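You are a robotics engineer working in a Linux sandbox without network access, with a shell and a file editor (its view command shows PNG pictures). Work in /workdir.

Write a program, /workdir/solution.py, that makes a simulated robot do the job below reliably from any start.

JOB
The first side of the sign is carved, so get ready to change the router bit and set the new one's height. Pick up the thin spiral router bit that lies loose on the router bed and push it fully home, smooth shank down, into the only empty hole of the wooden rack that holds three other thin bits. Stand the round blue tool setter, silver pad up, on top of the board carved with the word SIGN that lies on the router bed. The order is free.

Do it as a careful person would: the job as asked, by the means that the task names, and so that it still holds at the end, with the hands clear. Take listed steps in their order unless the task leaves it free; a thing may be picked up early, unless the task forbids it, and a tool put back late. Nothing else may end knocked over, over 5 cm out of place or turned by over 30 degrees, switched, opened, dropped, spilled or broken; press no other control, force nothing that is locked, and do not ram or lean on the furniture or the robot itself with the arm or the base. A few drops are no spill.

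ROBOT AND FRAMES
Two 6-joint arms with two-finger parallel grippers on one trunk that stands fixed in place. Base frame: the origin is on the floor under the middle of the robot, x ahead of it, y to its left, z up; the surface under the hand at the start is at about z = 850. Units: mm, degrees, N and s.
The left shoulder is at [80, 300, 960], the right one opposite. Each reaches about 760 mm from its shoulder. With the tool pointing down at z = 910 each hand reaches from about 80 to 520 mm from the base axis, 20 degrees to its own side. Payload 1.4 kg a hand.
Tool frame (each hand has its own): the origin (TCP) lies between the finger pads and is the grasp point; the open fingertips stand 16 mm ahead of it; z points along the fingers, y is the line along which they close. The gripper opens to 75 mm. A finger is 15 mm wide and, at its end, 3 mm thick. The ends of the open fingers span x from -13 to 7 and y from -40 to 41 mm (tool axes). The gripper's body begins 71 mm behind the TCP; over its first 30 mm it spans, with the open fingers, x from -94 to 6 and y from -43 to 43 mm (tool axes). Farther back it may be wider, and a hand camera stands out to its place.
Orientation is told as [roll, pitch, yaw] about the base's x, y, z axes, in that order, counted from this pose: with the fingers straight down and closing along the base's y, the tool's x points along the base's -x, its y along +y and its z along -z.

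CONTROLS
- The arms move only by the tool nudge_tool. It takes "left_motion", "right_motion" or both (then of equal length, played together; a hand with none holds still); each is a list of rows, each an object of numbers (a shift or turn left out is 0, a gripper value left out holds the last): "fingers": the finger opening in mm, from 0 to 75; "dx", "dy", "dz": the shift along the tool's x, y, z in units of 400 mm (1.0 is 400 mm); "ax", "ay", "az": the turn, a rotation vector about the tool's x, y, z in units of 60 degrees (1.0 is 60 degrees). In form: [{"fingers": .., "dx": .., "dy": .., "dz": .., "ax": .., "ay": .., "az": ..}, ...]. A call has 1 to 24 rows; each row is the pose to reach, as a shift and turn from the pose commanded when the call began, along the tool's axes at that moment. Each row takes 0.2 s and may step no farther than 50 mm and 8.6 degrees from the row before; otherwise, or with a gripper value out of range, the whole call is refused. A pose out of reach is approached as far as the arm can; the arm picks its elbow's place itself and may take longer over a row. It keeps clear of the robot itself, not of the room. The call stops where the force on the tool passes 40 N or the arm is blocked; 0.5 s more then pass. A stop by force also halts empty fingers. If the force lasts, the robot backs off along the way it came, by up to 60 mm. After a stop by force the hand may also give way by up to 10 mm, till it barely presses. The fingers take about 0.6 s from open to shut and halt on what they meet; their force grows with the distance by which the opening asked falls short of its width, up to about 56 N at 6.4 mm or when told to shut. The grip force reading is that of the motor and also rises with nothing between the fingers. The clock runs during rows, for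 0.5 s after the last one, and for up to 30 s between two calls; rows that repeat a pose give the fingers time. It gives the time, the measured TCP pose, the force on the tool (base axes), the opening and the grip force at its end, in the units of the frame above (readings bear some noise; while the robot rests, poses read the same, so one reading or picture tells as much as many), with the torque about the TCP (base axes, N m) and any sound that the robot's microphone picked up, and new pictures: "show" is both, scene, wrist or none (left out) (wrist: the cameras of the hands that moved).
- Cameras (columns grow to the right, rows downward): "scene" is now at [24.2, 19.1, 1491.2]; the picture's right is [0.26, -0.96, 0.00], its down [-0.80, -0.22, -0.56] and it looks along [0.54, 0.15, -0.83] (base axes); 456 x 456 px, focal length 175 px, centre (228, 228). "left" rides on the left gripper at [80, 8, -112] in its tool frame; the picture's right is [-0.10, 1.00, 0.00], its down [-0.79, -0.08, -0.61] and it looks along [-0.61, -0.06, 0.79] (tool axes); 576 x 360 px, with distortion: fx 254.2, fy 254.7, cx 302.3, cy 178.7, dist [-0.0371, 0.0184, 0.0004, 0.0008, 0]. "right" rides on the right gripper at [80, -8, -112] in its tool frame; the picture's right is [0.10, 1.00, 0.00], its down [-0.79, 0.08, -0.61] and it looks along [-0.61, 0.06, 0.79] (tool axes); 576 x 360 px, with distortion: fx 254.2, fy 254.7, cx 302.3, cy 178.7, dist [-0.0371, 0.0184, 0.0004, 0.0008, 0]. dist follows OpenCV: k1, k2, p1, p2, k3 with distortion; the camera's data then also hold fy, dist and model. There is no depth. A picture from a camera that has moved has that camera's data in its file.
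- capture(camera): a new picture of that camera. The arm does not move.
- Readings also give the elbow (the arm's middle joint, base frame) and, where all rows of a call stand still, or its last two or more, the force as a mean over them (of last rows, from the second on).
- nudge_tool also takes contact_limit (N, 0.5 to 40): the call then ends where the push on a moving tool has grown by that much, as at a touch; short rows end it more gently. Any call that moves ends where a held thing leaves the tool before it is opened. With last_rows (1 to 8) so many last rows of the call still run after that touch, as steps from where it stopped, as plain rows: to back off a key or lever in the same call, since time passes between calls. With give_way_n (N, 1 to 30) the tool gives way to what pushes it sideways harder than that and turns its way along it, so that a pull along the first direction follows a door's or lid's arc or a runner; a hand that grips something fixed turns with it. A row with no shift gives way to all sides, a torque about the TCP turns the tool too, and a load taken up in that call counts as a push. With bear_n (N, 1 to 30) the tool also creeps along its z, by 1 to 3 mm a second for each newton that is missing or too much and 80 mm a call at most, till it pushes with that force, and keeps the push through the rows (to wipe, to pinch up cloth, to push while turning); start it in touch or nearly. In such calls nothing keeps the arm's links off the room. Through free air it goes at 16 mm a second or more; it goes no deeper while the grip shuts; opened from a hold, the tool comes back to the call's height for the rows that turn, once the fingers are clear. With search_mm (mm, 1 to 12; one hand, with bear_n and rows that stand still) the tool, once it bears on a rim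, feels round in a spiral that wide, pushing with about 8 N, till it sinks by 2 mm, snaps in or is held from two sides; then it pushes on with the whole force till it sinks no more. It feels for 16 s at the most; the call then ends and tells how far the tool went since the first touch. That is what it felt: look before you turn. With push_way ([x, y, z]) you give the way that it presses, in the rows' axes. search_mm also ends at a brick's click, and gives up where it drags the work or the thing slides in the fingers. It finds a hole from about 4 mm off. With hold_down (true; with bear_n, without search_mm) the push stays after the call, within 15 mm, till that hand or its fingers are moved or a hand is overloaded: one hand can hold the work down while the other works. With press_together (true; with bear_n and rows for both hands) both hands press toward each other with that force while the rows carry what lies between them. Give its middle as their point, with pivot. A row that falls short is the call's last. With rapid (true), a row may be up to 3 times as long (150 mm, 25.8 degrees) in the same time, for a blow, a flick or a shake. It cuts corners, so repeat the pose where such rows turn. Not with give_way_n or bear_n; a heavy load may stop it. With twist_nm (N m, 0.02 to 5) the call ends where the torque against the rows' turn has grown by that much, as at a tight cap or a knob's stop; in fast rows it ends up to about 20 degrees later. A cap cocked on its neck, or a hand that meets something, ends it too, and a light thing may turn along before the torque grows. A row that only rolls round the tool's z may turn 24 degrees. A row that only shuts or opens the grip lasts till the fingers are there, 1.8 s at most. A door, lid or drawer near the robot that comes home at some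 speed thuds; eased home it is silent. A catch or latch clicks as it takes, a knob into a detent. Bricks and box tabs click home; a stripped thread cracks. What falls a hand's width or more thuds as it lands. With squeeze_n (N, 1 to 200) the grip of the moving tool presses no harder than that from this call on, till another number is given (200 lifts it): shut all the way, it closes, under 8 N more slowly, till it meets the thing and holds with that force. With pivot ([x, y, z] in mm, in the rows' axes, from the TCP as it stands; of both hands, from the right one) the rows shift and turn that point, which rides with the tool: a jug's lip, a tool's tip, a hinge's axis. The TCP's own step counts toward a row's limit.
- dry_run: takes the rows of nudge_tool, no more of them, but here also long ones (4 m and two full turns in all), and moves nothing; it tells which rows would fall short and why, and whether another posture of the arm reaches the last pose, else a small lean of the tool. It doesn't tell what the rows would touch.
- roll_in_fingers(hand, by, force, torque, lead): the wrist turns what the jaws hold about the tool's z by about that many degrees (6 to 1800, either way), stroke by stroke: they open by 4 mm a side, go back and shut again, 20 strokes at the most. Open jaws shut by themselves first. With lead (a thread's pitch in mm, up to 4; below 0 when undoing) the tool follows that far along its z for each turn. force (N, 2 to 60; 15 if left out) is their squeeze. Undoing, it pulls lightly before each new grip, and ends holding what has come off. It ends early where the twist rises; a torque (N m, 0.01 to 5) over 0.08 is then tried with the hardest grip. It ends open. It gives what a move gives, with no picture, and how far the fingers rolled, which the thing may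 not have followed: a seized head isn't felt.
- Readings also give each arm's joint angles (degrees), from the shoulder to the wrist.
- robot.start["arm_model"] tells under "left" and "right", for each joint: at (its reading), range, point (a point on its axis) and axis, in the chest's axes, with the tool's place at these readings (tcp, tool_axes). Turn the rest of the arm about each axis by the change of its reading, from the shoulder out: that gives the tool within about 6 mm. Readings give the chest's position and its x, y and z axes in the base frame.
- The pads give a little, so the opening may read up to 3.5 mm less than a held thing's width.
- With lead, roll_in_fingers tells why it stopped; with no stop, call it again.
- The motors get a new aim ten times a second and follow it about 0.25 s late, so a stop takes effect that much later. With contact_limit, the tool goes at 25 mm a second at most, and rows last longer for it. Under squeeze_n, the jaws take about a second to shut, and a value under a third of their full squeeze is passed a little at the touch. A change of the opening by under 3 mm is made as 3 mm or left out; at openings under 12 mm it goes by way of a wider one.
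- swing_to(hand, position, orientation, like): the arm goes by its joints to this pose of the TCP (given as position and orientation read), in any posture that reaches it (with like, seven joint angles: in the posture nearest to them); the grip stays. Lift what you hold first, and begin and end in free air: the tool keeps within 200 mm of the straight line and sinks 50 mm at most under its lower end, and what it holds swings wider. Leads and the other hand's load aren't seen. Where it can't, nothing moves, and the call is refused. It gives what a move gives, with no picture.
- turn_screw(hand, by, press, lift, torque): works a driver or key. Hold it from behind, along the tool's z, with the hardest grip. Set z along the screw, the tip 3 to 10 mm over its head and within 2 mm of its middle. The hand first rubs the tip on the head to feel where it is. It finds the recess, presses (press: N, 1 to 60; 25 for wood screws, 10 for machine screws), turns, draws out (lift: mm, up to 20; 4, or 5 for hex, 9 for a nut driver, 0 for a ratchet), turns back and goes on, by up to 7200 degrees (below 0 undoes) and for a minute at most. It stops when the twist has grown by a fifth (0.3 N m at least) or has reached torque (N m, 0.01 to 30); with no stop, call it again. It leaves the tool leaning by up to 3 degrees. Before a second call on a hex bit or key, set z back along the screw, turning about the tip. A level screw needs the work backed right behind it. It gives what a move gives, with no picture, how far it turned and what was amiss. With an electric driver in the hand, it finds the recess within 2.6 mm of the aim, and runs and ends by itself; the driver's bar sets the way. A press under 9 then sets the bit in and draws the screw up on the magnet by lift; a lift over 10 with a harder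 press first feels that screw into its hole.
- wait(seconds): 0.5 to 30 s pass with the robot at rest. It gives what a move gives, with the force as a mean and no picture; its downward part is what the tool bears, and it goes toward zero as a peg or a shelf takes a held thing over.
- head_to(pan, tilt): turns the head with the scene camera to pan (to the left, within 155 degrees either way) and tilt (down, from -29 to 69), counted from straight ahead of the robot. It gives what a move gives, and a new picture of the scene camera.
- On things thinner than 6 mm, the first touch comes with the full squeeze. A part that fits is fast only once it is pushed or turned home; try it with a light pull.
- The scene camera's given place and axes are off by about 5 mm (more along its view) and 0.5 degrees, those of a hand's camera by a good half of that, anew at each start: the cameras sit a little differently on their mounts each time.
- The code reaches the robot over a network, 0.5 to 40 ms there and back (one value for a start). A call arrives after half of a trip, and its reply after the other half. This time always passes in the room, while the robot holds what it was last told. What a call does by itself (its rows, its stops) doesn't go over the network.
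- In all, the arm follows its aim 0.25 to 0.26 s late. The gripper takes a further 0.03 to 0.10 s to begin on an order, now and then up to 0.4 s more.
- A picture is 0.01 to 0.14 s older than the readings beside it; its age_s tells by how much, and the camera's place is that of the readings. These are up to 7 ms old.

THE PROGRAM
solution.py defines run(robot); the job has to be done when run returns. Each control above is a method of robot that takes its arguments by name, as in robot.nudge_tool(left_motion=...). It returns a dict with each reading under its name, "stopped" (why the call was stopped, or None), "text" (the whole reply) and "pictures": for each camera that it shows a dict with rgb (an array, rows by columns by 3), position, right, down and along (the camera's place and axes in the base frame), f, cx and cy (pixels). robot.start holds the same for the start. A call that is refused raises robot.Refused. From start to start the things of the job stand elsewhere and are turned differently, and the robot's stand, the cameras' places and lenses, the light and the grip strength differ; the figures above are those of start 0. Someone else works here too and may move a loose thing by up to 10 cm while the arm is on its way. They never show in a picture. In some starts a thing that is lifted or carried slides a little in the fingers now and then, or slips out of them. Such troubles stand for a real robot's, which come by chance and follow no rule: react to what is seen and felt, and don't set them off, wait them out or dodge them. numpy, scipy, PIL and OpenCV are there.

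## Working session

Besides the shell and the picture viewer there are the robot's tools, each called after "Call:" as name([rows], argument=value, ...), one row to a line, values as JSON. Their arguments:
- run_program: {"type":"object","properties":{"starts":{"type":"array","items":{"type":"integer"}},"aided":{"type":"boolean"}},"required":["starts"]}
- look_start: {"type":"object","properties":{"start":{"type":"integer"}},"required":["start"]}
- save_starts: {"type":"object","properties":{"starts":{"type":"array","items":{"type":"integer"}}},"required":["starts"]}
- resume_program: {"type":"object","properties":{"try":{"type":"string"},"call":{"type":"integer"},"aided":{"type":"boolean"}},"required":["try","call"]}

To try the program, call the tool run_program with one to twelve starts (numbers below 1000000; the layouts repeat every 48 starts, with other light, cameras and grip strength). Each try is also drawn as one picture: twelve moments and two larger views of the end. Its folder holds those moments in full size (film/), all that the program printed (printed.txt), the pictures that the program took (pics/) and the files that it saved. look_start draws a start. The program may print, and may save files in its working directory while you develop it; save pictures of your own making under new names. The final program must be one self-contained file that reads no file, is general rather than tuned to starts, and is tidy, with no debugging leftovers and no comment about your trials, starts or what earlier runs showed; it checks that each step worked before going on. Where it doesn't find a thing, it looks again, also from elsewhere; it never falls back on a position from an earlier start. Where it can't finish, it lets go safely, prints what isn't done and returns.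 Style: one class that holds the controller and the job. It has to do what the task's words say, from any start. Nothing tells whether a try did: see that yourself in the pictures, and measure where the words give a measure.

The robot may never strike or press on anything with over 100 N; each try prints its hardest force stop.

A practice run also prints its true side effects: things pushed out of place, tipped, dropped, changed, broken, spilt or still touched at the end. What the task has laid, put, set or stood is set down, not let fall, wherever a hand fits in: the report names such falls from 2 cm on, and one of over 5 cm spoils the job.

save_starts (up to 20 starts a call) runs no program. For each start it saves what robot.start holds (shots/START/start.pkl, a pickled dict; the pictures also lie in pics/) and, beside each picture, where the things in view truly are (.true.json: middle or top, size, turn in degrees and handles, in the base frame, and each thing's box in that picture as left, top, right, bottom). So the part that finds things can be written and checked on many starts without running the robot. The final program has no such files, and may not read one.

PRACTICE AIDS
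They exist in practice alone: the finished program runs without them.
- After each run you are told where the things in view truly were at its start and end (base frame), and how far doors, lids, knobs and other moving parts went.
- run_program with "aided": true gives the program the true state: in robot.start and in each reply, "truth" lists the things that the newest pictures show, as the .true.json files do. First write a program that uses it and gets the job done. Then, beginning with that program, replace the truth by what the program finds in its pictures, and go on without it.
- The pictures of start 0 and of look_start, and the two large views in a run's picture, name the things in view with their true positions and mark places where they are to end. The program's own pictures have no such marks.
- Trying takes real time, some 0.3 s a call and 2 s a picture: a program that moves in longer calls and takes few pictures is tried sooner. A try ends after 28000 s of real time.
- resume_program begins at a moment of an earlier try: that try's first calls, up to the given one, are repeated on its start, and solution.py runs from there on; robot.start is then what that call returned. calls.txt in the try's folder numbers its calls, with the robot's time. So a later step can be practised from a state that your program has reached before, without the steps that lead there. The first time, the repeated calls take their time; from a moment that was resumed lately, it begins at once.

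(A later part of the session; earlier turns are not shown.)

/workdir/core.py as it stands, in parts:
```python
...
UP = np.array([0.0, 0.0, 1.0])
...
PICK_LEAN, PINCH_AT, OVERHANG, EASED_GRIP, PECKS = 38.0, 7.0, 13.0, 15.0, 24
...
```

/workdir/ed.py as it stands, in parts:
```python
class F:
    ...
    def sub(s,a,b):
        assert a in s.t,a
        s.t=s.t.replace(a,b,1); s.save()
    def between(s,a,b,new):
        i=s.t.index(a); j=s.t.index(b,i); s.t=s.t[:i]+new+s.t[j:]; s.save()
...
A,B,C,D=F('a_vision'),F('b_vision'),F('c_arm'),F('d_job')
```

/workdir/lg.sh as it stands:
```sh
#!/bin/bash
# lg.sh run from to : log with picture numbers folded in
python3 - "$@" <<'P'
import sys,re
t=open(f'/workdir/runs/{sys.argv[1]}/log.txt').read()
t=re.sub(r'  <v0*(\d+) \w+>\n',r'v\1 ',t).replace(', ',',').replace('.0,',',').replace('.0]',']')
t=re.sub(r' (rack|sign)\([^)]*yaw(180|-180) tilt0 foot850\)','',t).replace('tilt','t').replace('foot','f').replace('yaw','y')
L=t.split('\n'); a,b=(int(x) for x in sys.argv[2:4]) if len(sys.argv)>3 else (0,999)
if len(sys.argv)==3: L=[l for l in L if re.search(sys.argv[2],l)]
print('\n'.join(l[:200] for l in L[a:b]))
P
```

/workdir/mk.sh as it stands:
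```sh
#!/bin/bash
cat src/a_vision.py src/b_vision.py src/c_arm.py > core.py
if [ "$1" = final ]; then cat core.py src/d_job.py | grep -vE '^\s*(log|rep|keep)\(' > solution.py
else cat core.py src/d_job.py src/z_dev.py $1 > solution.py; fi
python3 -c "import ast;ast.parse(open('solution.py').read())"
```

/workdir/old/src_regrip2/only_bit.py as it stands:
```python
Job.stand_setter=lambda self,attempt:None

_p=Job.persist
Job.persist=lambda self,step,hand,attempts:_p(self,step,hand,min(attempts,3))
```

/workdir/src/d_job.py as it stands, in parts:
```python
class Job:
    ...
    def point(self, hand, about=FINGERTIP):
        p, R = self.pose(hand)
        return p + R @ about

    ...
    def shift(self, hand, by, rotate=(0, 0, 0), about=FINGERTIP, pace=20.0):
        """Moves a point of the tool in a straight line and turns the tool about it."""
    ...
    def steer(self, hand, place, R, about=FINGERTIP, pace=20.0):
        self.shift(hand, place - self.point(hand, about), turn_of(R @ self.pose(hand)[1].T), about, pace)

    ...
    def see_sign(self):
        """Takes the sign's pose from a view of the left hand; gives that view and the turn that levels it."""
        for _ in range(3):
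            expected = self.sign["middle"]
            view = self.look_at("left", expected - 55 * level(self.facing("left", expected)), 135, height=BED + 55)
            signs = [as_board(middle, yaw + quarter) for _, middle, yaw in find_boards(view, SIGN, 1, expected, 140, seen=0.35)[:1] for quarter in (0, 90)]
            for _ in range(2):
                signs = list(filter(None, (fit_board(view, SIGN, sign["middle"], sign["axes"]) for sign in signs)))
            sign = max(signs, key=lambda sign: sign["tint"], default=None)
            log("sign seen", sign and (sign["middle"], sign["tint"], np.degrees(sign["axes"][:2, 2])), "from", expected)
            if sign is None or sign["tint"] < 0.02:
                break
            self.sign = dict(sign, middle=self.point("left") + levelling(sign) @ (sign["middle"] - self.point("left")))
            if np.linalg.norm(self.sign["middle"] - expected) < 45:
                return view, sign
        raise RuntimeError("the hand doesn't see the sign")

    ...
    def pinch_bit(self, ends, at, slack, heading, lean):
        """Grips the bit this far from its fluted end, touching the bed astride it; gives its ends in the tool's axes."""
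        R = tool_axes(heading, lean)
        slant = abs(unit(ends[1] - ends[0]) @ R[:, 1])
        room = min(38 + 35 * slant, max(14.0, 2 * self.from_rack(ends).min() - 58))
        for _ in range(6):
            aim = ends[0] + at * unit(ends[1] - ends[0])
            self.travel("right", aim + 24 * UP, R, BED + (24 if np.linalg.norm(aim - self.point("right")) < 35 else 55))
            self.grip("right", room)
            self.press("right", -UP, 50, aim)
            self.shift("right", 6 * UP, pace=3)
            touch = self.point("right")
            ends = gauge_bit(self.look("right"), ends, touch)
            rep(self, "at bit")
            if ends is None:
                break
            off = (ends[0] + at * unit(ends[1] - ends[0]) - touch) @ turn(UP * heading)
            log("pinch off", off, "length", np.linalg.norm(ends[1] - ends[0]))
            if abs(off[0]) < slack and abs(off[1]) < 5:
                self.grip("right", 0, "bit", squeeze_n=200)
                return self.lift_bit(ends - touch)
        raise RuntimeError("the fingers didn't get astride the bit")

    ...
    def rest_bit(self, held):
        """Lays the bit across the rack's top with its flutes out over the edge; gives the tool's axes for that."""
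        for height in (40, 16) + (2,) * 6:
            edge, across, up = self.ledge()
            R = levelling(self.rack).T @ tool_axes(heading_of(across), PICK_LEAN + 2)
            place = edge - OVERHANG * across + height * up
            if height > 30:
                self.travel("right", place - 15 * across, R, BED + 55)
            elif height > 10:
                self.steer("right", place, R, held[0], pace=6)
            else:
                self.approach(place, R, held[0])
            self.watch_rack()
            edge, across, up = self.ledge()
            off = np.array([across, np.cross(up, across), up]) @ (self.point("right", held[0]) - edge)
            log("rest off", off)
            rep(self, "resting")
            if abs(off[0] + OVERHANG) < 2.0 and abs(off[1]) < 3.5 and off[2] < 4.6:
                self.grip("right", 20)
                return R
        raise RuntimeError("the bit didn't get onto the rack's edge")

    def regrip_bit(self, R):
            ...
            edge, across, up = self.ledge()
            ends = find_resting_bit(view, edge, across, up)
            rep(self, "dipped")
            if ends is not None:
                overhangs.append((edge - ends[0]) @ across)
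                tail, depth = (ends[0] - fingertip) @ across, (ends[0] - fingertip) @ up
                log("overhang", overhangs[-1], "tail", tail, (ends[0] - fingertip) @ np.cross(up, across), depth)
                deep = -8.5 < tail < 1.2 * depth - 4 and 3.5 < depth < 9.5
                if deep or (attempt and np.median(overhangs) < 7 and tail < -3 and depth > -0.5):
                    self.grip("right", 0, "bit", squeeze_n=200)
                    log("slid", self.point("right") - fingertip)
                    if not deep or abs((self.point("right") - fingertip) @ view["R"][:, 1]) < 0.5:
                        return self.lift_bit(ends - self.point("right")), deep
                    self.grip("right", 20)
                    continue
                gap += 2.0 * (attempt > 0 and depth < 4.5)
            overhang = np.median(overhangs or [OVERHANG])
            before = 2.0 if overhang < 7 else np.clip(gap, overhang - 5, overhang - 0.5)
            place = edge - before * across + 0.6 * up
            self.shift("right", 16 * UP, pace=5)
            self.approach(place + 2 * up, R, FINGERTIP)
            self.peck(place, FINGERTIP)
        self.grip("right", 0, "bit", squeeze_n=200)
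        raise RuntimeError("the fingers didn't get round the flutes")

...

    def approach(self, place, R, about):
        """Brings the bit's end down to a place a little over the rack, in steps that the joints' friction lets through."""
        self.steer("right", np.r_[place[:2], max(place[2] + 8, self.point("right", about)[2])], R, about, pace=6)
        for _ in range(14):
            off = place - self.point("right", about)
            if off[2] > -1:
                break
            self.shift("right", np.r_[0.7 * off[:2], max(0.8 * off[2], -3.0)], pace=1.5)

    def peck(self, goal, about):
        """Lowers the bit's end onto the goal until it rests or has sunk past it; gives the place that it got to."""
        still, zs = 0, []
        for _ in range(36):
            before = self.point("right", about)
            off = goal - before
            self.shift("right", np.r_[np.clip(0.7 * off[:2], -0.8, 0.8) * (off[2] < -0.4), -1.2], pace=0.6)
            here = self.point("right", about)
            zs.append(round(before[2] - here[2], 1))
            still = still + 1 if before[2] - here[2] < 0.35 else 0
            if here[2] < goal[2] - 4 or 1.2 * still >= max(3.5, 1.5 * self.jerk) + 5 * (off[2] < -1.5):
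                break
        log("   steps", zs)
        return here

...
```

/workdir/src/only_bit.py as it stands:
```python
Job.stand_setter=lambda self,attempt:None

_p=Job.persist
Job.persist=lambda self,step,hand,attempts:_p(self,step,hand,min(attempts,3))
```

```bash
cd /workdir && ./lg.sh 041_start39 'lying|pinch off|rest off|overhang|slid|TROUBLE|resting|dipped|pinched|steps' | cut -c1-220 | head -70; cat dips.py | head -40
```

```text
TROUBLE the fingers didn't get astride the bit
pinch off [-1.66,1.28,1.7] length 37.807
lying [[5.39,1.46,-7.09],[-22.48,0.52,18.44]]
 [97s] pinched ft [367.6,-291.5,847.4] [0.4,-38.9,15] w 1.6  bit(379,-288,851 y-72 t90 f849)
rest off [-40.5,-1.5,45.8]
 [102s] resting ft [382.4,-322,909.8] [-1,-40,1.1] w 1.6  bit(393,-320,914 y-88 t89 f911)
rest off [-14.05,-3.36,13.46]
 [105s] resting ft [408,-323.4,878.5] [-1.8,-38.9,-0.5] w 1.6  bit(419,-324,882 y-90 t90 f880)
rest off [-12.78,-0.28,2.84]
 [114s] resting ft [410.2,-320.9,867.6] [-1.3,-39.4,-0.5] w 1.6  bit(421,-320,871 y-90 t89 f869)
 [116s] dipped ft [408.9,-320.1,866.2] [-1.4,-39.1,-0.1] w 20.3  bit(422,-320,871 y-90 t90 f869)
overhang 8.686 tail -5.777 -0.18 2.588
   steps [1.2,2,0.2,1.4,0.4,1.5]
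 [132s] dipped ft [404.4,-320.1,863.2] [-1.2,-39.3,0.1] w 20.3  bit(422,-320,871 y-90 t90 f869)
overhang 6.004 tail 3.931 -0.215 4.326
   steps [1.3,0,1.5,1.8,0.7,0.3,0.1,0.2,0.1,0]
 [151s] dipped ft [411.3,-321.3,862.6] [-1.3,-40.1,0.1] w 20.3  bit(426,-321,871 y-92 t90 f869) rack(433,-371,860 y178 t0 f850)
overhang 8.222 tail -1.464 0.28 5.155
slid [0.07,-0.23,-0.91]
 [155s] dipped ft [410.9,-321.4,860.6] [-1.3,-39.8,0.1] w 20.7  bit(428,-323,871 y-90 t90 f869) rack(435,-372,860 y177 t0 f850)
overhang 8.176 tail 4.376 0.775 6.772
   steps [1.6,0.3,1.4,-0,0.2,0.3,-0.2,0.2]
 [173s] dipped ft [419.9,-321.7,864.4] [-1.4,-40.1,0.2] w 20.7  bit(432,-324,871 y-92 t90 f869) rack(438,-373,860 y175 t0 f850)
overhang 7.414 tail 0.063 1.144 2.819
   steps [1.2,1.1,1.4,0.7,0,0.3,-0,0.1,0.1]
 [192s] dipped ft [424.1,-321.8,864.4] [-1.2,-40.4,0.4] w 20.7  bit(437,-324,871 y-94 t90 f869) rack(441,-374,860 y173 t0 f850)
overhang 6.768 tail 1.004 0.999 2.937
   steps [-0.3,1.1,1.3,0.2,0.1,0.2,-0.2,0.4,0.2,0,0.5,-0.3,0.3,0.1,0.1,-0]
 [217s] dipped ft [436.8,-322.4,863.7] [-1.4,-42.6,0.1] w 20.7  bit(450,-326,871 y-98 t90 f869) rack(451,-376,860 y169 t0 f850)
overhang 6.069 tail 2.423 2.268 3.167
   steps [0.6,-0,-0,0.1,0.4,0.2,0,0.1,0.3,-0]
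TROUBLE the fingers didn't get round the flutes
pinch off [-0.37,0.68,1.62] length 37.877
lying [[4.42,0.79,-6.23],[-23.46,0.21,19.4]]
 [315s] pinched ft [340.6,-219,848.4] [0.2,-39.3,18.5] w 1.6  bit(350,-215,851 y-74 t90 f849) rack(456,-377,860 y165 t0 f850)
rest off [-40.4,-2.1,42.2]
 [320s] resting ft [420.8,-318.7,907.1] [-2,-40,-13.2] w 1.6  bit(431,-320,910 y-106 t89 f908) rack(456,-377,860 y165 t0 f850)
rest off [-15.64,-3.43,15.61]
 [323s] resting ft [444.8,-326.5,880.6] [-2.7,-38.8,-14.3] w 1.6  bit(455,-328,883 y-106 t91 f881) rack(456,-377,860 y165 t0 f850)
rest off [-15.07,-2.2,3.43]
 [336s] resting ft [450.8,-324.1,868.2] [-1.4,-41.3,-15.6] w 1.6  bit(461,-328,872 y-107 t88 f869) rack(457,-377,860 y165 t0 f850)
rest off [-17.05,-2.36,3.63]
 [349s] resting ft [458.1,-323,867.6] [-1.3,-41.2,-18.4] w 1.6  bit(469,-328,872 y-111 t86 f869) rack(463,-377,860 y161 t0 f850)
rest off [-17.24,-1.68,5.69]
 [366s] resting ft [465.6,-322.2,867] [0,-42.1,-23] w 1.6  bit(477,-327,873 y-116 t83 f868) rack(468,-377,862 y158 t7 f850)
rest off [-33.7,-9.4,10.9]
 [384s] resting ft [474,-322.2,865.2] [-0.5,-48,-26.8] w 1.6  bit(486,-329,874 y-123 t76 f867) rack(474,-378,862 y156 t5 f850)
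TROUBLE the rack is not seen under the bit
import sys,re,glob,numpy as np
fl=lambda l:[float(x) for x in re.findall(r'-?\d+\.?\d*',l)]
def tr(l):
    m=re.search(r'bit\((-?\d+),(-?\d+),(\d+) yaw(-?\d+) tilt(\d+)',l); r=re.search(r'rack\((-?\d+),(-?\d+),\d+ yaw(-?\d+)',l)
    b=np.array([int(x) for x in m.groups()],float); r=np.array([int(x) for x in r.groups()],float)
    a=np.radians(r[2]-180); n=np.array([np.cos(a),np.sin(a)])
    return b,r,(r[:2]-b[:2])@n-1, r[:2]+50*np.array([-n[1],n[0]])
for pre in sys.argv[1:]:
  for d in sorted(glob.glob(f'runs/{pre}*'),key=lambda p:int(p.split('start')[1])):
    L=open(d+'/log.txt').read().split('\n'); out=[]; rng=[]; pos=None; k=0
    for i,l in enumerate(L):
        if l.startswith('range') and fl(l)[0]>.9 and ' right' in ''.join(L[i+1:i+2]): rng.append(fl(l)[1])
        if l.startswith('lying'): f=fl(l); pin=np.hypot(f[0],f[2])
        if l.startswith('rest off') and fl(l)[2]<8:
            b,r,oh,pos=tr(L[i+1]); out.append('| pin%.1f rest %.1f/%.0f h%.1f/%d'%(pin,-fl(l)[0],oh,fl(l)[2],b[2]-870))
        if l.startswith('overhang'):
            b,r,oh,p=tr(L[i-1]); f=fl(l); out.append('; oh%.1f/%.0f gap%.1f h%.1f push%.0f'%(f[0],oh,f[0]+f[1],f[3],np.linalg.norm(p-pos))); pos=p
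        if l.startswith('TROUBLE') and out: break
    print(d[5:].replace('start',''),np.round(np.median(rng),1) if rng else '',' '.join(out))
```

```bash
cd /workdir && python3 dips.py 038 039 040 041 2>&1 | cut -c1-230
```

```text
038_19 141.6 | pin8.2 rest 9.3/7 h2.8/4 ; oh4.6/7 gap-2.5 h1.0 push0 ; oh4.5/7 gap8.9 h5.7 push0 ; oh6.6/7 gap6.3 h5.0 push0
038_23 145.8 | pin6.6 rest 8.7/9 h2.8/2 | pin6.6 rest 9.9/11 h2.4/1 ; oh11.9/12 gap1.1 h6.3 push1 ; oh11.2/12 gap10.3 h3.4 push0 ; oh9.5/12 gap6.1 h6.4 push0 ; oh11.2/12 gap6.5 h7.0 push0
038_24 152.5 | pin7.5 rest 11.1/10 h3.4/3 ; oh9.6/10 gap2.4 h2.8 push3 ; oh8.4/10 gap9.6 h5.6 push0 ; oh10.2/10 gap5.7 h5.7 push3
038_25 142.5 | pin8.7 rest 9.2/6 h3.1/2 ; oh1.6/5 gap-4.4 h-0.0 push2 ; oh3.2/6 gap5.9 h3.4 push3 ; oh2.5/6 gap6.9 h5.5 push3 ; oh3.8/6 gap8.0 h5.1 push0 ; oh0.9/5 gap6.3 h4.7 push3 ; oh4.2/6 gap6.4 h5.4 push1 ; oh4.9/6 gap7.5 h5.
038_26 141.5 | pin6.9 rest 9.3/12 h3.8/5 ; oh9.4/12 gap6.6 h3.9 push6 ; oh10.2/13 gap6.4 h5.3 push2 ; oh10.6/13 gap8.3 h5.7 push0
038_27 148.6 | pin8.5 rest 10.6/10 h2.5/2 ; oh8.4/11 gap3.8 h2.1 push9 ; oh8.3/10 gap9.1 h5.2 push7 ; oh10.8/12 gap12.2 h8.0 push5 ; oh8.8/11 gap7.0 h2.8 push8 ; oh8.2/11 gap7.3 h2.9 push3 ; oh10.9/11 gap6.3 h2.3 push3
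039_10 147.2 | pin6.7 rest 12.6/12 h2.7/1 ; oh12.7/12 gap4.0 h1.3 push0 ; oh10.1/12 gap11.8 h6.5 push0 ; oh10.5/11 gap11.1 h7.1 push0
039_25 142.5 | pin8.0 rest 12.5/10 h2.6/2 ; oh8.8/10 gap3.8 h1.5 push0 ; oh8.6/10 gap11.1 h5.3 push0 ; oh7.2/10 gap9.9 h5.6 push0 ; oh8.3/9 gap-4.7 h0.9 push0 ; oh6.2/9 gap9.9 h5.9 push2 ; oh8.6/9 gap-7.3 h1.0 push0 ; oh7.8/9 gap9
039_27 148.6 | pin9.0 rest 12.5/13 h3.0/3 ; oh12.5/13 gap3.1 h1.2 push0 ; oh12.3/13 gap11.3 h4.8 push0
039_28 147.0 | pin6.9 rest 11.2/12 h0.9/2 ; oh11.3/12 gap5.4 h1.9 push0 ; oh12.4/12 gap10.1 h6.7 push0 ; oh12.8/12 gap11.1 h7.7 push0
039_30 148.0 | pin6.9 rest 11.3/7 h2.3/2 ; oh6.0/7 gap4.3 h1.8 push0 ; oh3.6/6 gap-4.2 h0.0 push0 ; oh5.7/7 gap-9.6 h1.0 push0 | pin15.7 rest 12.4/15 h3.2/3 ; oh12.8/14 gap-3.7 h0.9 push0 ; oh12.1/14 gap13.5 h5.9 push1 ; oh12.5/13
039_31 149.8 | pin6.8 rest 12.6/13 h2.9/4 ; oh12.5/13 gap5.3 h0.9 push0 ; oh13.1/13 gap10.2 h5.2 push0
040_32 144.6 | pin6.7 rest 13.1/13 h2.5/2 ; oh12.1/13 gap6.0 h2.0 push0 ; oh12.5/13 gap9.6 h5.2 push0 ; oh10.9/13 gap11.9 h6.2 push0
040_33 147.8 | pin7.8 rest 11.1/9 h2.6/2 ; oh8.7/9 gap4.0 h3.9 push0 ; oh8.7/9 gap8.4 h5.7 push0
040_36 148.3 | pin7.7 rest 12.1/12 h2.4/2 ; oh12.4/12 gap3.4 h3.2 push0 ; oh13.6/12 gap12.1 h4.9 push0
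040_37 145.1 | pin5.6 rest 12.7/15 h2.8/2 ; oh16.1/15 gap5.7 h2.4 push0 ; oh14.2/15 gap12.9 h5.2 push0
040_38 151.3 | pin6.4 rest 11.8/15 h1.9/2 ; oh14.7/15 gap5.3 h1.5 push0 ; oh14.7/15 gap9.1 h5.8 push0
040_39 147.4 | pin6.6 rest 13.1/11 h2.8/2 ; oh10.1/11 gap6.1 h2.0 push0 ; oh10.7/11 gap10.2 h4.9 push0 ; oh11.2/11 gap10.6 h6.1 push0
040_40 148.9 | pin6.0 rest 11.5/13 h1.9/2 ; oh14.1/13 gap4.5 h1.9 push0 ; oh13.5/13 gap13.5 h5.4 push0
040_41 147.7 | pin6.6 rest 12.7/12 h2.8/3 ; oh12.3/12 gap4.0 h1.9 push0 ; oh12.8/12 gap9.8 h4.5 push0
041_19 141.5 | pin5.8 rest 11.0/8 h2.5/3 ; oh6.6/8 gap4.3 h0.7 push0 ; oh6.3/8 gap1.0 h1.9 push4 | pin5.4 rest 10.6/11 h2.8/2 | pin5.4 rest 13.9/15 h2.8/2 ; oh14.0/15 gap9.2 h2.3 push0 ; oh13.8/15 gap10.6 h6.1 push0
041_23 145.8 | pin9.2 rest 12.1/13 h2.4/1 ; oh13.8/13 gap4.3 h6.0 push0 ; oh13.6/13 gap10.7 h5.5 push0
041_26 141.4 | pin8.8 rest 12.8/12 h2.9/3 ; oh11.2/12 gap4.2 h1.5 push0 ; oh11.7/12 gap11.8 h4.7 push0
041_30 147.7 | pin6.8 rest 11.6/7 h3.2/4 ; oh8.5/7 gap4.5 h1.2 push0 ; oh6.6/7 gap9.4 h4.9 push0 ; oh6.0/7 gap8.5 h4.8 push0 ; oh7.2/8 gap2.2 h0.7 push5 | pin5.1 rest 12.4/12 h1.7/2 ; oh11.5/12 gap7.1 h2.1 push0 ; oh11.1/12 gap12.
041_38 151.5 | pin8.0 rest 12.1/12 h2.2/2 ; oh12.1/12 gap4.0 h2.0 push0 ; oh12.8/12 gap12.9 h5.7 push0
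041_39 147.4 | pin8.9 rest 12.8/8 h2.8/1 ; oh8.7/7 gap2.9 h2.6 push0 ; oh6.0/7 gap9.9 h4.3 push0 ; oh8.2/8 gap6.8 h5.2 push5 ; oh8.2/9 gap12.6 h6.8 push3 ; oh7.4/9 gap7.5 h2.8 push5 ; oh6.8/9 gap7.8 h2.9 push5 ; oh6.1/10 gap8.5 h3
```

```bash
cd /workdir && cat > /tmp/e.py <<'EOF'
from ed import *
D.sub('''        for height in (40, 16) + (2,) * 6:
''','''        for height in (40,) + (16, 2) * 4:
''')
D.sub('''            if abs(off[0] + OVERHANG) < 2.0 and abs(off[1]) < 3.5 and off[2] < 4.6:''','''            if abs(off[0] + OVERHANG) < 2.3 and abs(off[1]) < 3.5 and off[2] < 4.6:''')
D.sub('''                if deep or (attempt and np.median(overhangs) < 7 and tail < -3 and depth > -0.5):
''','''                short = np.median(overhangs) < 8.5 and tail < -3 and depth > -0.5 if attempt else overhangs[0] < 10
                if deep or short:
''')
D.sub('''            before = 2.0 if overhang < 7 else np.clip(gap, overhang - 5, overhang - 0.5)''','''            before = 2.5 if overhang < 8.5 else np.clip(gap, overhang - 5, overhang + 0.5)''')
D.between('''    def approach(self, place, R, about):''','''    def peck(''','''    def approach(self, place, R, about):
        """Brings a point of the tool down to a place, or till it rests, in steps that the joints' friction lets through."""
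        self.steer("right", np.r_[place[:2], max(place[2] + 8, self.point("right", about)[2])], R, about, pace=6)
        lag = 0.0
        for _ in range(14):
            before = self.point("right", about)
            off = place - before
            if off[2] > -1 or lag > (6 if off[2] > -3 else 15):
                break
            step = min(-0.8 * off[2], 3.0)
            self.shift("right", np.r_[0.7 * off[:2], -step], pace=1.5)
            lag = lag + step if before[2] - self.point("right", about)[2] < 0.35 else 0.0

''')
D.sub('''            self.shift("right", 6 * UP, pace=3)
            touch''','''            self.shift("right", 5 * UP, pace=3)
            touch''')
D.sub('''        for _ in range(3):
            held, deep = self.regrip_bit''','''        for _ in range(4):
            held, deep = self.regrip_bit''')
EOF
cat ed.py; python3 /tmp/e.py 2>&1 || PYTHONPATH=. python3 /tmp/e.py; grep -n "def approach" -A14 src/d_job.py; ./mk.sh src/only_bit.py
```

```text
class F:
    def __init__(s,n): s.n='/workdir/src/'+n+'.py'; s.t=open(s.n).read()
    def sub(s,a,b):
        assert a in s.t,a
        s.t=s.t.replace(a,b,1); s.save()
    def between(s,a,b,new):
        i=s.t.index(a); j=s.t.index(b,i); s.t=s.t[:i]+new+s.t[j:]; s.save()
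    def save(s): open(s.n,'w').write(s.t)
A,B,C,D=F('a_vision'),F('b_vision'),F('c_arm'),F('d_job')
593:    def approach(self, place, R, about):
594-        """Brings a point of the tool down to a place, or till it rests, in steps that the joints' friction lets through."""
595-        self.steer("right", np.r_[place[:2], max(place[2] + 8, self.point("right", about)[2])], R, about, pace=6)
596-        lag = 0.0
597-        for _ in range(14):
598-            before = self.point("right", about)
599-            off = place - before
600-            if off[2] > -1 or lag > (6 if off[2] > -3 else 15):
601-                break
602-            step = min(-0.8 * off[2], 3.0)
603-            self.shift("right", np.r_[0.7 * off[:2], -step], pace=1.5)
604-            lag = lag + step if before[2] - self.point("right", about)[2] < 0.35 else 0.0
605-
606-    def peck(self, goal, about):
607-        """Lowers the bit's end onto the goal until it rests or has sunk past it; gives the place that it got to."""
```

Call:
run_program(starts=[39,19,30,25,33,42], aided=true)

```text
start 39: the program ran to its end; ended at 297 s after 266 calls; force stops 0; side effects: none; picture: runs/042_start39/film.png
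truly, at the start (base frame, mm): spiral router bit middle [419.0, -230.0, 852.0], turned 90.0 degrees; front bit rack hole top [430.0, -328.0, 854.0], turned 180.0 degrees; tool setter middle [342.0, 134.0, 858.0], turned -67.0 degrees; carved sign middle [421.0, 388.0, 856.0], turned -116.0 degrees; bit rack middle [430.0, -370.0, 860.0], turned 180.0 degrees; ball-nose router bit middle [430.0, -384.0, 873.0], turned 180.0 degrees; fine router bit middle [430.0, -412.0, 873.0], turned 180.0 degrees; tool setter pad middle [342.0, 134.0, 868.0], slid to -0.0 (shut 0.0, open 3.0); pin block middle [605.0, -175.0, 860.0], turned -90.0 degrees; collet spanner middle [623.0, -398.0, 852.0], turned 0.0 degrees; left jog key middle [595.0, -476.0, 903.0], slid to -0.0 (shut 0.0, open 3.0); forward jog key middle [570.0, -503.0, 903.0], slid to -0.0 (shut 0.0, open 3.0); wing nut middle [609.0, 121.0, 876.0], turned -90.0 degrees; hold-down clamp middle [611.0, 121.0, 860.0], turned 91.0 degrees; clamp bolt middle [609.0, 121.0, 863.0], turned -90.0 degrees; back jog key middle [620.0, -503.0, 903.0], slid to -0.0 (shut 0.0, open 3.0)
truly, at the end (base frame, mm): spiral router bit middle [432.0, -329.0, 873.0], turned 171.0 degrees; front bit rack hole top [431.0, -329.0, 854.0], turned 180.0 degrees; tool setter middle [342.0, 134.0, 858.0], turned -67.0 degrees; carved sign middle [421.0, 388.0, 856.0], turned -116.0 degrees; fine router bit middle [431.0, -413.0, 873.0], turned 180.0 degrees; ball-nose router bit middle [431.0, -385.0, 873.0], turned 180.0 degrees; engraving router bit middle [431.0, -357.0, 873.0], turned 180.0 degrees; bit rack middle [431.0, -371.0, 860.0], turned 180.0 degrees; forward jog key middle [570.0, -503.0, 903.0], slid to -0.0 (shut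 0.0, open 3.0); tool setter pad middle [342.0, 134.0, 868.0], slid to -0.0 (shut 0.0, open 3.0); left jog key middle [595.0, -476.0, 903.0], slid to -0.0 (shut 0.0, open 3.0); program dial middle [585.0, -615.0, 909.0], turned to 180.0 degrees (shut 0.0, open 180.0); back jog key middle [620.0, -503.0, 903.0], slid to -0.0 (shut 0.0, open 3.0)
truly, parts that move: tool setter pad slides from 0 (shut) to 3 (open) mm: -0 at the start, -0 to -0 on the way, -0 at the end; left jog key slides from 0 (shut) to 3 (open) mm: -0 at the start, -0 to -0 on the way, -0 at the end; forward jog key slides from 0 (shut) to 3 (open) mm: -0 at the start, -0 to -0 on the way, -0 at the end; back jog key slides from 0 (shut) to 3 (open) mm: -0 at the start, -0 to -0 on the way, -0 at the end; right jog key slides from 0 (shut) to 3 (open) mm: -0 at the start, -0 to -0 on the way, -0 at the end; down jog key slides from 0 (shut) to 3 (open) mm: -0 at the start, -0 to -0 on the way, -0 at the end; home key slides from 0 (shut) to 3 (open) mm: -0 at the start, -0 to -0 on the way, -0 at the end; up jog key slides from 0 (shut) to 3 (open) mm: -0 at the start, -0 to -0 on the way, -0 at the end

start 19: the program ran to its end; ended at 117 s after 96 calls; force stops 0; side effects: none; picture: runs/042_start19/film.png
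truly, at the start (base frame, mm): spiral router bit middle [469.0, -180.0, 852.0], turned 90.0 degrees; front bit rack hole top [480.0, -278.0, 854.0], turned 180.0 degrees; tool setter middle [476.0, 45.0, 858.0], turned 101.0 degrees; carved sign middle [433.0, 386.0, 856.0], turned -175.0 degrees; engraving router bit middle [480.0, -306.0, 873.0], turned 180.0 degrees; bit rack middle [480.0, -320.0, 860.0], turned 180.0 degrees; ball-nose router bit middle [480.0, -334.0, 873.0], turned 180.0 degrees; tool setter pad middle [476.0, 45.0, 868.0], slid to -0.0 (shut 0.0, open 3.0); forward jog key middle [620.0, -453.0, 903.0], slid to -0.0 (shut 0.0, open 3.0); locating pin middle [610.0, -125.0, 876.0], turned -90.0 degrees; collet spanner middle [673.0, -348.0, 852.0], turned 0.0 degrees; hold-down clamp middle [661.0, 171.0, 860.0], turned 91.0 degrees; locating pin middle [640.0, -125.0, 876.0], turned -90.0 degrees; down jog key middle [616.0, -508.0, 903.0], slid to -0.0 (shut 0.0, open 3.0); pin block middle [655.0, -125.0, 860.0], turned -90.0 degrees; locating pin middle [670.0, -125.0, 876.0], turned -90.0 degrees
truly, at the end (base frame, mm): front bit rack hole top [480.0, -278.0, 854.0], turned 180.0 degrees; tool setter middle [476.0, 45.0, 858.0], turned 101.0 degrees; carved sign middle [433.0, 386.0, 856.0], turned -175.0 degrees; fine router bit middle [480.0, -362.0, 873.0], turned 180.0 degrees; ball-nose router bit middle [480.0, -334.0, 873.0], turned 180.0 degrees; bit rack middle [480.0, -320.0, 860.0], turned 180.0 degrees; engraving router bit middle [480.0, -306.0, 873.0], turned 180.0 degrees; down jog key middle [616.0, -508.0, 903.0], slid to -0.0 (shut 0.0, open 3.0); forward jog key middle [620.0, -453.0, 903.0], slid to -0.0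 (shut 0.0, open 3.0)
truly, parts that move: tool setter pad slides from 0 (shut) to 3 (open) mm: -0 at the start, -0 to -0 on the way, -0 at the end; forward jog key slides from 0 (shut) to 3 (open) mm: -0 at the start, -0 to -0 on the way, -0 at the end; down jog key slides from 0 (shut) to 3 (open) mm: -0 at the start, -0 to -0 on the way, -0 at the end; program dial turns from 0 (shut) to 180 (open) degrees: 180 at the start, 180 to 180 on the way, 180 at the end; left jog key slides from 0 (shut) to 3 (open) mm: -0 at the start, -0 to -0 on the way, -0 at the end; back jog key slides from 0 (shut) to 3 (open) mm: -0 at the start, -0 to -0 on the way, -0 at the end; home key slides from 0 (shut) to 3 (open) mm: -0 at the start, -0 to -0 on the way, -0 at the end; right jog key slides from 0 (shut) to 3 (open) mm: -0 at the start, -0 to -0 on the way, -0 at the end
Not done: the spiral bit is not home in the rack (the fingers didn't get astride the bit).

start 30: the program ran to its end; ended at 387 s after 372 calls; force stops 0; side effects: none; picture: runs/042_start30/film.png
truly, at the start (base frame, mm): spiral router bit middle [469.0, -180.0, 852.0], turned 90.0 degrees; front bit rack hole top [480.0, -278.0, 854.0], turned 180.0 degrees; tool setter middle [504.0, 187.0, 858.0], turned -14.0 degrees; carved sign middle [449.0, 417.0, 856.0], turned 49.0 degrees; engraving router bit middle [480.0, -306.0, 873.0], turned 180.0 degrees; bit rack middle [480.0, -320.0, 860.0], turned 180.0 degrees; ball-nose router bit middle [480.0, -334.0, 873.0], turned 180.0 degrees; tool setter pad middle [504.0, 187.0, 868.0], slid to -0.0 (shut 0.0, open 3.0); forward jog key middle [620.0, -453.0, 903.0], slid to -0.0 (shut 0.0, open 3.0); left jog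 key middle [645.0, -426.0, 903.0], slid to -0.0 (shut 0.0, open 3.0); locating pin middle [610.0, -125.0, 876.0], turned -90.0 degrees; collet spanner middle [673.0, -348.0, 852.0], turned 0.0 degrees; hold-down clamp middle [661.0, 171.0, 860.0], turned 91.0 degrees; down jog key middle [616.0, -508.0, 903.0], slid to -0.0 (shut 0.0, open 3.0); locating pin middle [640.0, -125.0, 876.0], turned -90.0 degrees; right jog key middle [645.0, -480.0, 903.0], slid to -0.0 (shut 0.0, open 3.0)
truly, at the end (base frame, mm): spiral router bit middle [478.0, -281.0, 873.0], turned -130.0 degrees; front bit rack hole top [478.0, -281.0, 854.0], turned -178.0 degrees; tool setter middle [504.0, 187.0, 858.0], turned -14.0 degrees; carved sign middle [449.0, 417.0, 856.0], turned 49.0 degrees; fine router bit middle [480.0, -365.0, 873.0], turned -178.0 degrees; ball-nose router bit middle [479.0, -337.0, 873.0], turned -178.0 degrees; engraving router bit middle [478.0, -309.0, 873.0], turned -178.0 degrees; bit rack middle [479.0, -323.0, 860.0], turned -178.0 degrees; down jog key middle [616.0, -508.0, 903.0], slid to -0.0 (shut 0.0, open 3.0); forward jog key middle [620.0, -453.0, 903.0], slid to -0.0 (shut 0.0, open 3.0)
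truly, parts that move: tool setter pad slides from 0 (shut) to 3 (open) mm: -0 at the start, -0 to -0 on the way, -0 at the end; forward jog key slides from 0 (shut) to 3 (open) mm: -0 at the start, -0 to -0 on the way, -0 at the end; left jog key slides from 0 (shut) to 3 (open) mm: -0 at the start, -0 to -0 on the way, -0 at the end; down jog key slides from 0 (shut) to 3 (open) mm: -0 at the start, -0 to -0 on the way, -0 at the end; right jog key slides from 0 (shut) to 3 (open) mm: -0 at the start, -0 to -0 on the way, -0 at the end; home key slides from 0 (shut) to 3 (open) mm: -0 at the start, -0 to -0 on the way, -0 at the end; up jog key slides from 0 (shut) to 3 (open) mm: -0 at the start, -0 to -0 on the way, -0 at the end; program dial turns from 0 (shut) to 180 (open) degrees: 180 at the start, 180 to 180 on the way, 180 at the end

start 25: the program ran to its end; ended at 317 s after 286 calls; force stops 0; side effects: none; picture: runs/042_start25/film.png
truly, at the start (base frame, mm): spiral router bit middle [419.0, -130.0, 852.0], turned 90.0 degrees; front bit rack hole top [430.0, -228.0, 854.0], turned 180.0 degrees; tool setter middle [507.0, 122.0, 858.0], turned 124.0 degrees; carved sign middle [397.0, 431.0, 856.0], turned -154.0 degrees; fine router bit middle [430.0, -312.0, 873.0], turned 180.0 degrees; ball-nose router bit middle [430.0, -284.0, 873.0], turned 180.0 degrees; bit rack middle [430.0, -270.0, 860.0], turned 180.0 degrees; engraving router bit middle [430.0, -256.0, 873.0], turned 180.0 degrees; tool setter pad middle [507.0, 122.0, 868.0], slid to -0.0 (shut 0.0, open 3.0); hold-down clamp middle [611.0, 221.0, 860.0], turned 91.0 degrees; collet spanner middle [623.0, -298.0, 852.0], turned 0.0 degrees; down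 jog key middle [566.0, -458.0, 903.0], slid to -0.0 (shut 0.0, open 3.0); right jog key middle [595.0, -430.0, 903.0], slid to -0.0 (shut 0.0, open 3.0); up jog key middle [622.0, -458.0, 903.0], slid to -0.0 (shut 0.0, open 3.0); locating pin middle [560.0, -75.0, 876.0], turned -90.0 degrees; program dial middle [585.0, -515.0, 909.0], turned to 180.0 degrees (shut 0.0, open 180.0)
truly, at the end (base frame, mm): front bit rack hole top [430.0, -230.0, 854.0], turned -179.0 degrees; tool setter middle [507.0, 122.0, 858.0], turned 124.0 degrees; carved sign middle [397.0, 431.0, 856.0], turned -154.0 degrees; fine router bit middle [430.0, -314.0, 873.0], turned -179.0 degrees; ball-nose router bit middle [430.0, -286.0, 873.0], turned -179.0 degrees; bit rack middle [430.0, -272.0, 860.0], turned -179.0 degrees; down jog key middle [566.0, -458.0, 903.0], slid to -0.0 (shut 0.0, open 3.0); forward jog key middle [570.0, -403.0, 903.0], slid to -0.0 (shut 0.0, open 3.0); program dial middle [585.0, -515.0, 909.0], turned to 180.0 degrees (shut 0.0, open 180.0); right jog key middle [595.0, -430.0, 903.0], slid to -0.0 (shut 0.0, open 3.0); left jog key middle [595.0, -376.0, 903.0], slid to -0.0 (shut 0.0, open 3.0); power switch middle [585.0, -605.0, 909.0], turned to 0.0 degrees (shut 0.0, open 90.0); up jog key middle [622.0, -458.0, 903.0], slid to -0.0 (shut 0.0, open 3.0); back jog key middle [620.0, -403.0, 903.0], slid to -0.0 (shut 0.0, open 3.0)
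truly, parts that move: tool setter pad slides from 0 (shut) to 3 (open) mm: -0 at the start, -0 to -0 on the way, -0 at the end; down jog key slides from 0 (shut) to 3 (open) mm: -0 at the start, -0 to -0 on the way, -0 at the end; right jog key slides from 0 (shut) to 3 (open) mm: -0 at the start, -0 to -0 on the way, -0 at the end; up jog key slides from 0 (shut) to 3 (open) mm: -0 at the start, -0 to -0 on the way, -0 at the end; program dial turns from 0 (shut) to 180 (open) degrees: 180 at the start, 180 to 180 on the way, 180 at the end; forward jog key slides from 0 (shut) to 3 (open) mm: -0 at the start, -0 to -0 on the way, -0 at the end; power switch turns from 0 (shut) to 90 (open) degrees: 0 at the start, 0 to 0 on the way, 0 at the end; back jog key slides from 0 (shut) to 3 (open) mm: -0 at the start, -0 to -0 on the way, -0 at the end

start 33: the program ran to its end; ended at 250 s after 227 calls; force stops 0; side effects: none; picture: runs/042_start33/film.png
truly, at the start (base frame, mm): spiral router bit middle [469.0, -180.0, 852.0], turned 90.0 degrees; front bit rack hole top [480.0, -278.0, 854.0], turned 180.0 degrees; tool setter middle [346.0, 100.0, 858.0], turned 113.0 degrees; carved sign middle [469.0, 393.0, 856.0], turned 16.0 degrees; engraving router bit middle [480.0, -306.0, 873.0], turned 180.0 degrees; bit rack middle [480.0, -320.0, 860.0], turned 180.0 degrees; ball-nose router bit middle [480.0, -334.0, 873.0], turned 180.0 degrees; tool setter pad middle [346.0, 100.0, 868.0], slid to -0.0 (shut 0.0, open 3.0); forward jog key middle [620.0, -453.0, 903.0], slid to -0.0 (shut 0.0, open 3.0); left jog key middle [645.0, -426.0, 903.0], slid to -0.0 (shut 0.0, open 3.0); locating pin middle [610.0, -125.0, 876.0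], turned -90.0 degrees; collet spanner middle [673.0, -348.0, 852.0], turned 0.0 degrees; wing nut middle [659.0, 171.0, 876.0], turned -90.0 degrees; hold-down clamp middle [661.0, 171.0, 860.0], turned 91.0 degrees; down jog key middle [616.0, -508.0, 903.0], slid to -0.0 (shut 0.0, open 3.0); locating pin middle [640.0, -125.0, 876.0], turned -90.0 degrees
truly, at the end (base frame, mm): spiral router bit middle [482.0, -279.0, 873.0], turned -179.0 degrees; front bit rack hole top [482.0, -279.0, 854.0], turned 179.0 degrees; tool setter middle [346.0, 100.0, 858.0], turned 113.0 degrees; carved sign middle [469.0, 393.0, 856.0], turned 16.0 degrees; fine router bit middle [481.0, -363.0, 873.0], turned 179.0 degrees; ball-nose router bit middle [481.0, -335.0, 873.0], turned 179.0 degrees; bit rack middle [481.0, -321.0, 860.0], turned 179.0 degrees; engraving router bit middle [481.0, -307.0, 873.0], turned 179.0 degrees; down jog key middle [616.0, -508.0, 903.0], slid to -0.0 (shut 0.0, open 3.0); forward jog key middle [620.0, -453.0, 903.0], slid to -0.0 (shut 0.0, open 3.0); tool setter pad middle [346.0, 100.0, 868.0], slid to -0.0 (shut 0.0, open 3.0)
truly, parts that move: tool setter pad slides from 0 (shut) to 3 (open) mm: -0 at the start, -0 to -0 on the way, -0 at the end; forward jog key slides from 0 (shut) to 3 (open) mm: -0 at the start, -0 to -0 on the way, -0 at the end; left jog key slides from 0 (shut) to 3 (open) mm: -0 at the start, -0 to -0 on the way, -0 at the end; down jog key slides from 0 (shut) to 3 (open) mm: -0 at the start, -0 to -0 on the way, -0 at the end; right jog key slides from 0 (shut) to 3 (open) mm: -0 at the start, -0 to -0 on the way, -0 at the end; back jog key slides from 0 (shut) to 3 (open) mm: -0 at the start,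 -0 to -0 on the way, -0 at the end; home key slides from 0 (shut) to 3 (open) mm: -0 at the start, -0 to -0 on the way, -0 at the end; up jog key slides from 0 (shut) to 3 (open) mm: -0 at the start, -0 to -0 on the way, -0 at the end

start 42: the program ran to its end; ended at 255 s after 237 calls; force stops 0; side effects: none; picture: runs/042_start42/film.png
truly, at the start (base frame, mm): spiral router bit middle [469.0, -130.0, 852.0], turned 90.0 degrees; front bit rack hole top [480.0, -228.0, 854.0], turned 180.0 degrees; tool setter middle [377.0, 244.0, 858.0], turned -100.0 degrees; carved sign middle [438.0, 453.0, 856.0], turned 153.0 degrees; tool setter pad middle [377.0, 244.0, 868.0], slid to -0.0 (shut 0.0, open 3.0); fine router bit middle [480.0, -312.0, 873.0], turned 180.0 degrees; ball-nose router bit middle [480.0, -284.0, 873.0], turned 180.0 degrees; bit rack middle [480.0, -270.0, 860.0], turned 180.0 degrees; engraving router bit middle [480.0, -256.0, 873.0], turned 180.0 degrees; down jog key middle [616.0, -458.0, 903.0], slid to -0.0 (shut 0.0, open 3.0); hold-down clamp middle [661.0, 221.0, 860.0], turned 91.0 degrees; right jog key middle [645.0, -430.0, 903.0], slid to -0.0 (shut 0.0, open 3.0); collet spanner middle [673.0, -298.0, 852.0], turned 0.0 degrees; back jog key middle [670.0, -403.0, 903.0], slid to -0.0 (shut 0.0, open 3.0); locating pin middle [610.0, -75.0, 876.0], turned -90.0 degrees; up jog key middle [672.0, -458.0, 903.0], slid to -0.0 (shut 0.0, open 3.0)
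truly, at the end (base frame, mm): front bit rack hole top [480.0, -228.0, 854.0], turned 180.0 degrees; tool setter middle [377.0, 244.0, 858.0], turned -100.0 degrees; carved sign middle [438.0, 453.0, 856.0], turned 153.0 degrees; tool setter pad middle [377.0, 244.0, 868.0], slid to -0.0 (shut 0.0, open 3.0); fine router bit middle [480.0, -312.0, 873.0], turned 180.0 degrees; ball-nose router bit middle [480.0, -284.0, 873.0], turned 180.0 degrees; bit rack middle [480.0, -270.0, 860.0], turned 180.0 degrees; down jog key middle [616.0, -458.0, 903.0], slid to -0.0 (shut 0.0, open 3.0)
truly, parts that move: tool setter pad slides from 0 (shut) to 3 (open) mm: -0 at the start, -0 to -0 on the way, -0 at the end; down jog key slides from 0 (shut) to 3 (open) mm: -0 at the start, -0 to -0 on the way, -0 at the end; right jog key slides from 0 (shut) to 3 (open) mm: -0 at the start, -0 to -0 on the way, -0 at the end; back jog key slides from 0 (shut) to 3 (open) mm: -0 at the start, -0 to -0 on the way, -0 at the end; up jog key slides from 0 (shut) to 3 (open) mm: -0 at the start, -0 to -0 on the way, -0 at the end; home key slides from 0 (shut) to 3 (open) mm: -0 at the start, -0 to -0 on the way, -0 at the end; program dial turns from 0 (shut) to 180 (open) degrees: 180 at the start, 180 to 180 on the way, 180 at the end; forward jog key slides from 0 (shut) to 3 (open) mm: -0 at the start, -0 to -0 on the way, -0 at the end
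Not done: the spiral bit is not home in the rack (the loose bit is not to be seen).
```

```bash
cd /workdir && python3 sm.py 042 | cut -c1-250; python3 dips.py 042 | cut -c1-330; ./lg.sh 042_start19 '.' | cut -c1-200 | head -60
```

```text
042_start19 !!the fingers didn't get astride the bit | !!the fingers didn't get astride the bit | !!the fingers didn't get astride the bit
042_start25 p | rest 13.1/9 h3.2/2 | oh 8.3/8 tail 6.7,8.8 | slid -0.2,-0.1 | rest 16.5/22 h3.5/47 | rest 13.7/22 h3.0/47 | oh 8.7/22 tail 11.6,8.9 | slid 0.1,0.0 | rest 15.1/17 h2.9/2 | oh 14.2/17 tail -4.1,5.2 | slid 0.1,-1.3 | oh 15.0/16 tail -6.9
042_start30 p | p | p | !!the bit is not in the fingers | p | p | p | rest 10.1/4 h2.9/1 | rest 20.3/15 h3.9/2 | rest 11.7/7 h3.0/2 | oh 5.0/7 tail -0.8,0.7 | slid 0.0,-0.2 | rest 11.1/14 h2.3/2 | oh 13.0/13 tail -1.6,1.4 | oh 13.1/13 tail -3.5,5.6 |
042_start33 p | p | rest 13.8/10 h3.8/2 | oh 9.1/10 tail -6.0,2.1 | slid 0.3,-0.4 | rest 11.6/11 h2.1/1 | oh 11.4/11 tail -5.9,2.0 | oh 11.7/11 tail -1.7,5.7 | slid -0.2,-0.8 | oh 8.9/11 tail 3.0,6.7 | slid 0.9,0.3 | IN#3 at 1.0,0.5 h-0.9 | d16.6 (0.
042_start39 p | rest 11.9/10 h3.0/1 | oh 11.2/10 tail -7.6,1.4 | oh 9.8/10 tail 3.6,4.2 | oh 8.6/10 tail -0.0,5.9 | slid -0.9,-0.9 | oh 8.6/10 tail 3.6,7.0 | slid 0.0,0.0 | IN#7 at 0.0,0.6 h-3.8 | d16.2 (0.4,0.3) | height 24.0 | [293s] [431, -329, 87
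042_start42 !!the loose bit is not to be seen | !!the loose bit is not to be seen | !!the loose bit is not to be seen
042_19 141.5 
042_25 142.5 | pin8.8 rest 13.1/10 h3.2/2 ; oh8.3/9 gap15.1 h8.8 push0 | pin11.3 rest 16.5/23 h3.5/47 | pin11.3 rest 13.7/23 h3.0/47 ; oh8.7/23 gap20.3 h8.9 push0 | pin14.5 rest 15.1/18 h2.9/2 ; oh14.2/18 gap10.0 h5.2 push0 ; oh15.0/17 gap8.1 h7.7 push0
042_30 147.9 | pin8.0 rest 10.1/4 h2.9/1 | pin8.0 rest 20.3/15 h3.9/2 | pin8.0 rest 11.7/7 h3.0/2 ; oh5.0/7 gap4.2 h0.7 push0 | pin1.2 rest 11.1/14 h2.3/2 ; oh13.0/13 gap11.3 h1.4 push0 ; oh13.1/13 gap9.6 h5.6 push0
042_33 147.8 | pin9.0 rest 13.8/10 h3.8/2 ; oh9.1/10 gap3.2 h2.1 push0 | pin6.7 rest 11.6/11 h2.1/1 ; oh11.4/11 gap5.6 h2.0 push0 ; oh11.7/11 gap10.1 h5.7 push0 ; oh8.9/11 gap12.0 h6.7 push0
042_39 147.5 | pin6.3 rest 11.9/10 h3.0/1 ; oh11.2/11 gap3.6 h1.4 push1 ; oh9.8/11 gap13.4 h4.2 push0 ; oh8.6/11 gap8.6 h5.9 push0 ; oh8.6/11 gap12.2 h7.0 push0
042_42 148.8 
v1 rack places [[468.9,-320.8,870],[670.3,22.6,870],[634.6,-125.3,870]]
range 0.993 141.494
v2 rack [[493.8,-324.4,871.9],[0.48,0.63,0.68,-0.05],[0.79,0.77,0.75,0.78],-0.052]
v3 search None [[471.9,-187.1,851.6]]
v4 close look [[467,-178.5,851.6,506.1,-174.9,851.6]]
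flutes 1.214
   press 3.0 [1.8,0.9,3.3,1.8,3.8,3.2,2.2,0.8,0.2,0.3]
v5  [44s] at bit ft [474.4,-177.5,864.6] [0.2,-39.7,5] w 38.0  bit(522,-102,851 y-130 t90 f849)
TROUBLE the fingers didn't get astride the bit
 [44s] trouble ft [474.4,-177.5,864.6] [0.2,-39.7,5] w 38.0  bit(522,-102,851 y-130 t90 f849)
rack places [[493.8,-324.4,871.9]]
range 0.931 141.5
v6 rack [[499.6,-331,873.6],[0.44,0.6,0.69,-0.03],[0.77,0.74,0.71,0.79],-0.051]
search None [[528.6,-106.6,851.6]]
v7 close look [[532.6,-81.9,851.6,567,-104,851.6],[634.4,-131.1,851.6,631.6,-88.3,851.6]]
flutes 0.0
v8 close look [[539.8,-85,851.6,574.9,-107,851.6],[643.8,-134.1,851.6,641.6,-88.5,851.6]]
flutes 0.986
   press 3.0 [6.3,2.5,5.7,0.2,-0.6,5.4,2.9,0.1,0.3,-0,0.3,0.1]
v9  [79s] at bit ft [545.5,-88.9,860.2] [1.3,-38.9,-33] w 37.8  bit(522,-102,851 y-130 t90 f849)
TROUBLE the fingers didn't get astride the bit
 [79s] trouble ft [545.5,-88.9,860.2] [1.3,-38.9,-33] w 37.8  bit(522,-102,851 y-130 t90 f849)
rack places [[499.6,-331,873.6]]
range 0.732 139.322
v10 rack [[496.3,-328.4,875.7],[0.56,0.64,0.66,-0.07],[0.8,0.75,0.72,0.83],-0.054]
search None []
v11 search [557.3,-96,851.6] [[550.8,-88.4,851.6]]
v12 close look [[541.7,-86.7,851.6,576.9,-109.6,851.6],[645,-138.6,851.6,642.9,-94.7,851.6]]
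flutes 1.823
   press 3.0 [-0.3,5.1,2.3,0.1,2.7,1,1.3,0.3,0.3,0.3]
v13  [109s] at bit ft [548.6,-90.4,860.8] [1.6,-39.1,-34.4] w 37.8  bit(522,-102,851 y-130 t90 f849)
TROUBLE the fingers didn't get astride the bit
 [109s] trouble ft [548.6,-90.4,860.8] [1.6,-39.1,-34.4] w 37.8  bit(522,-102,851 y-130 t90 f849)
```

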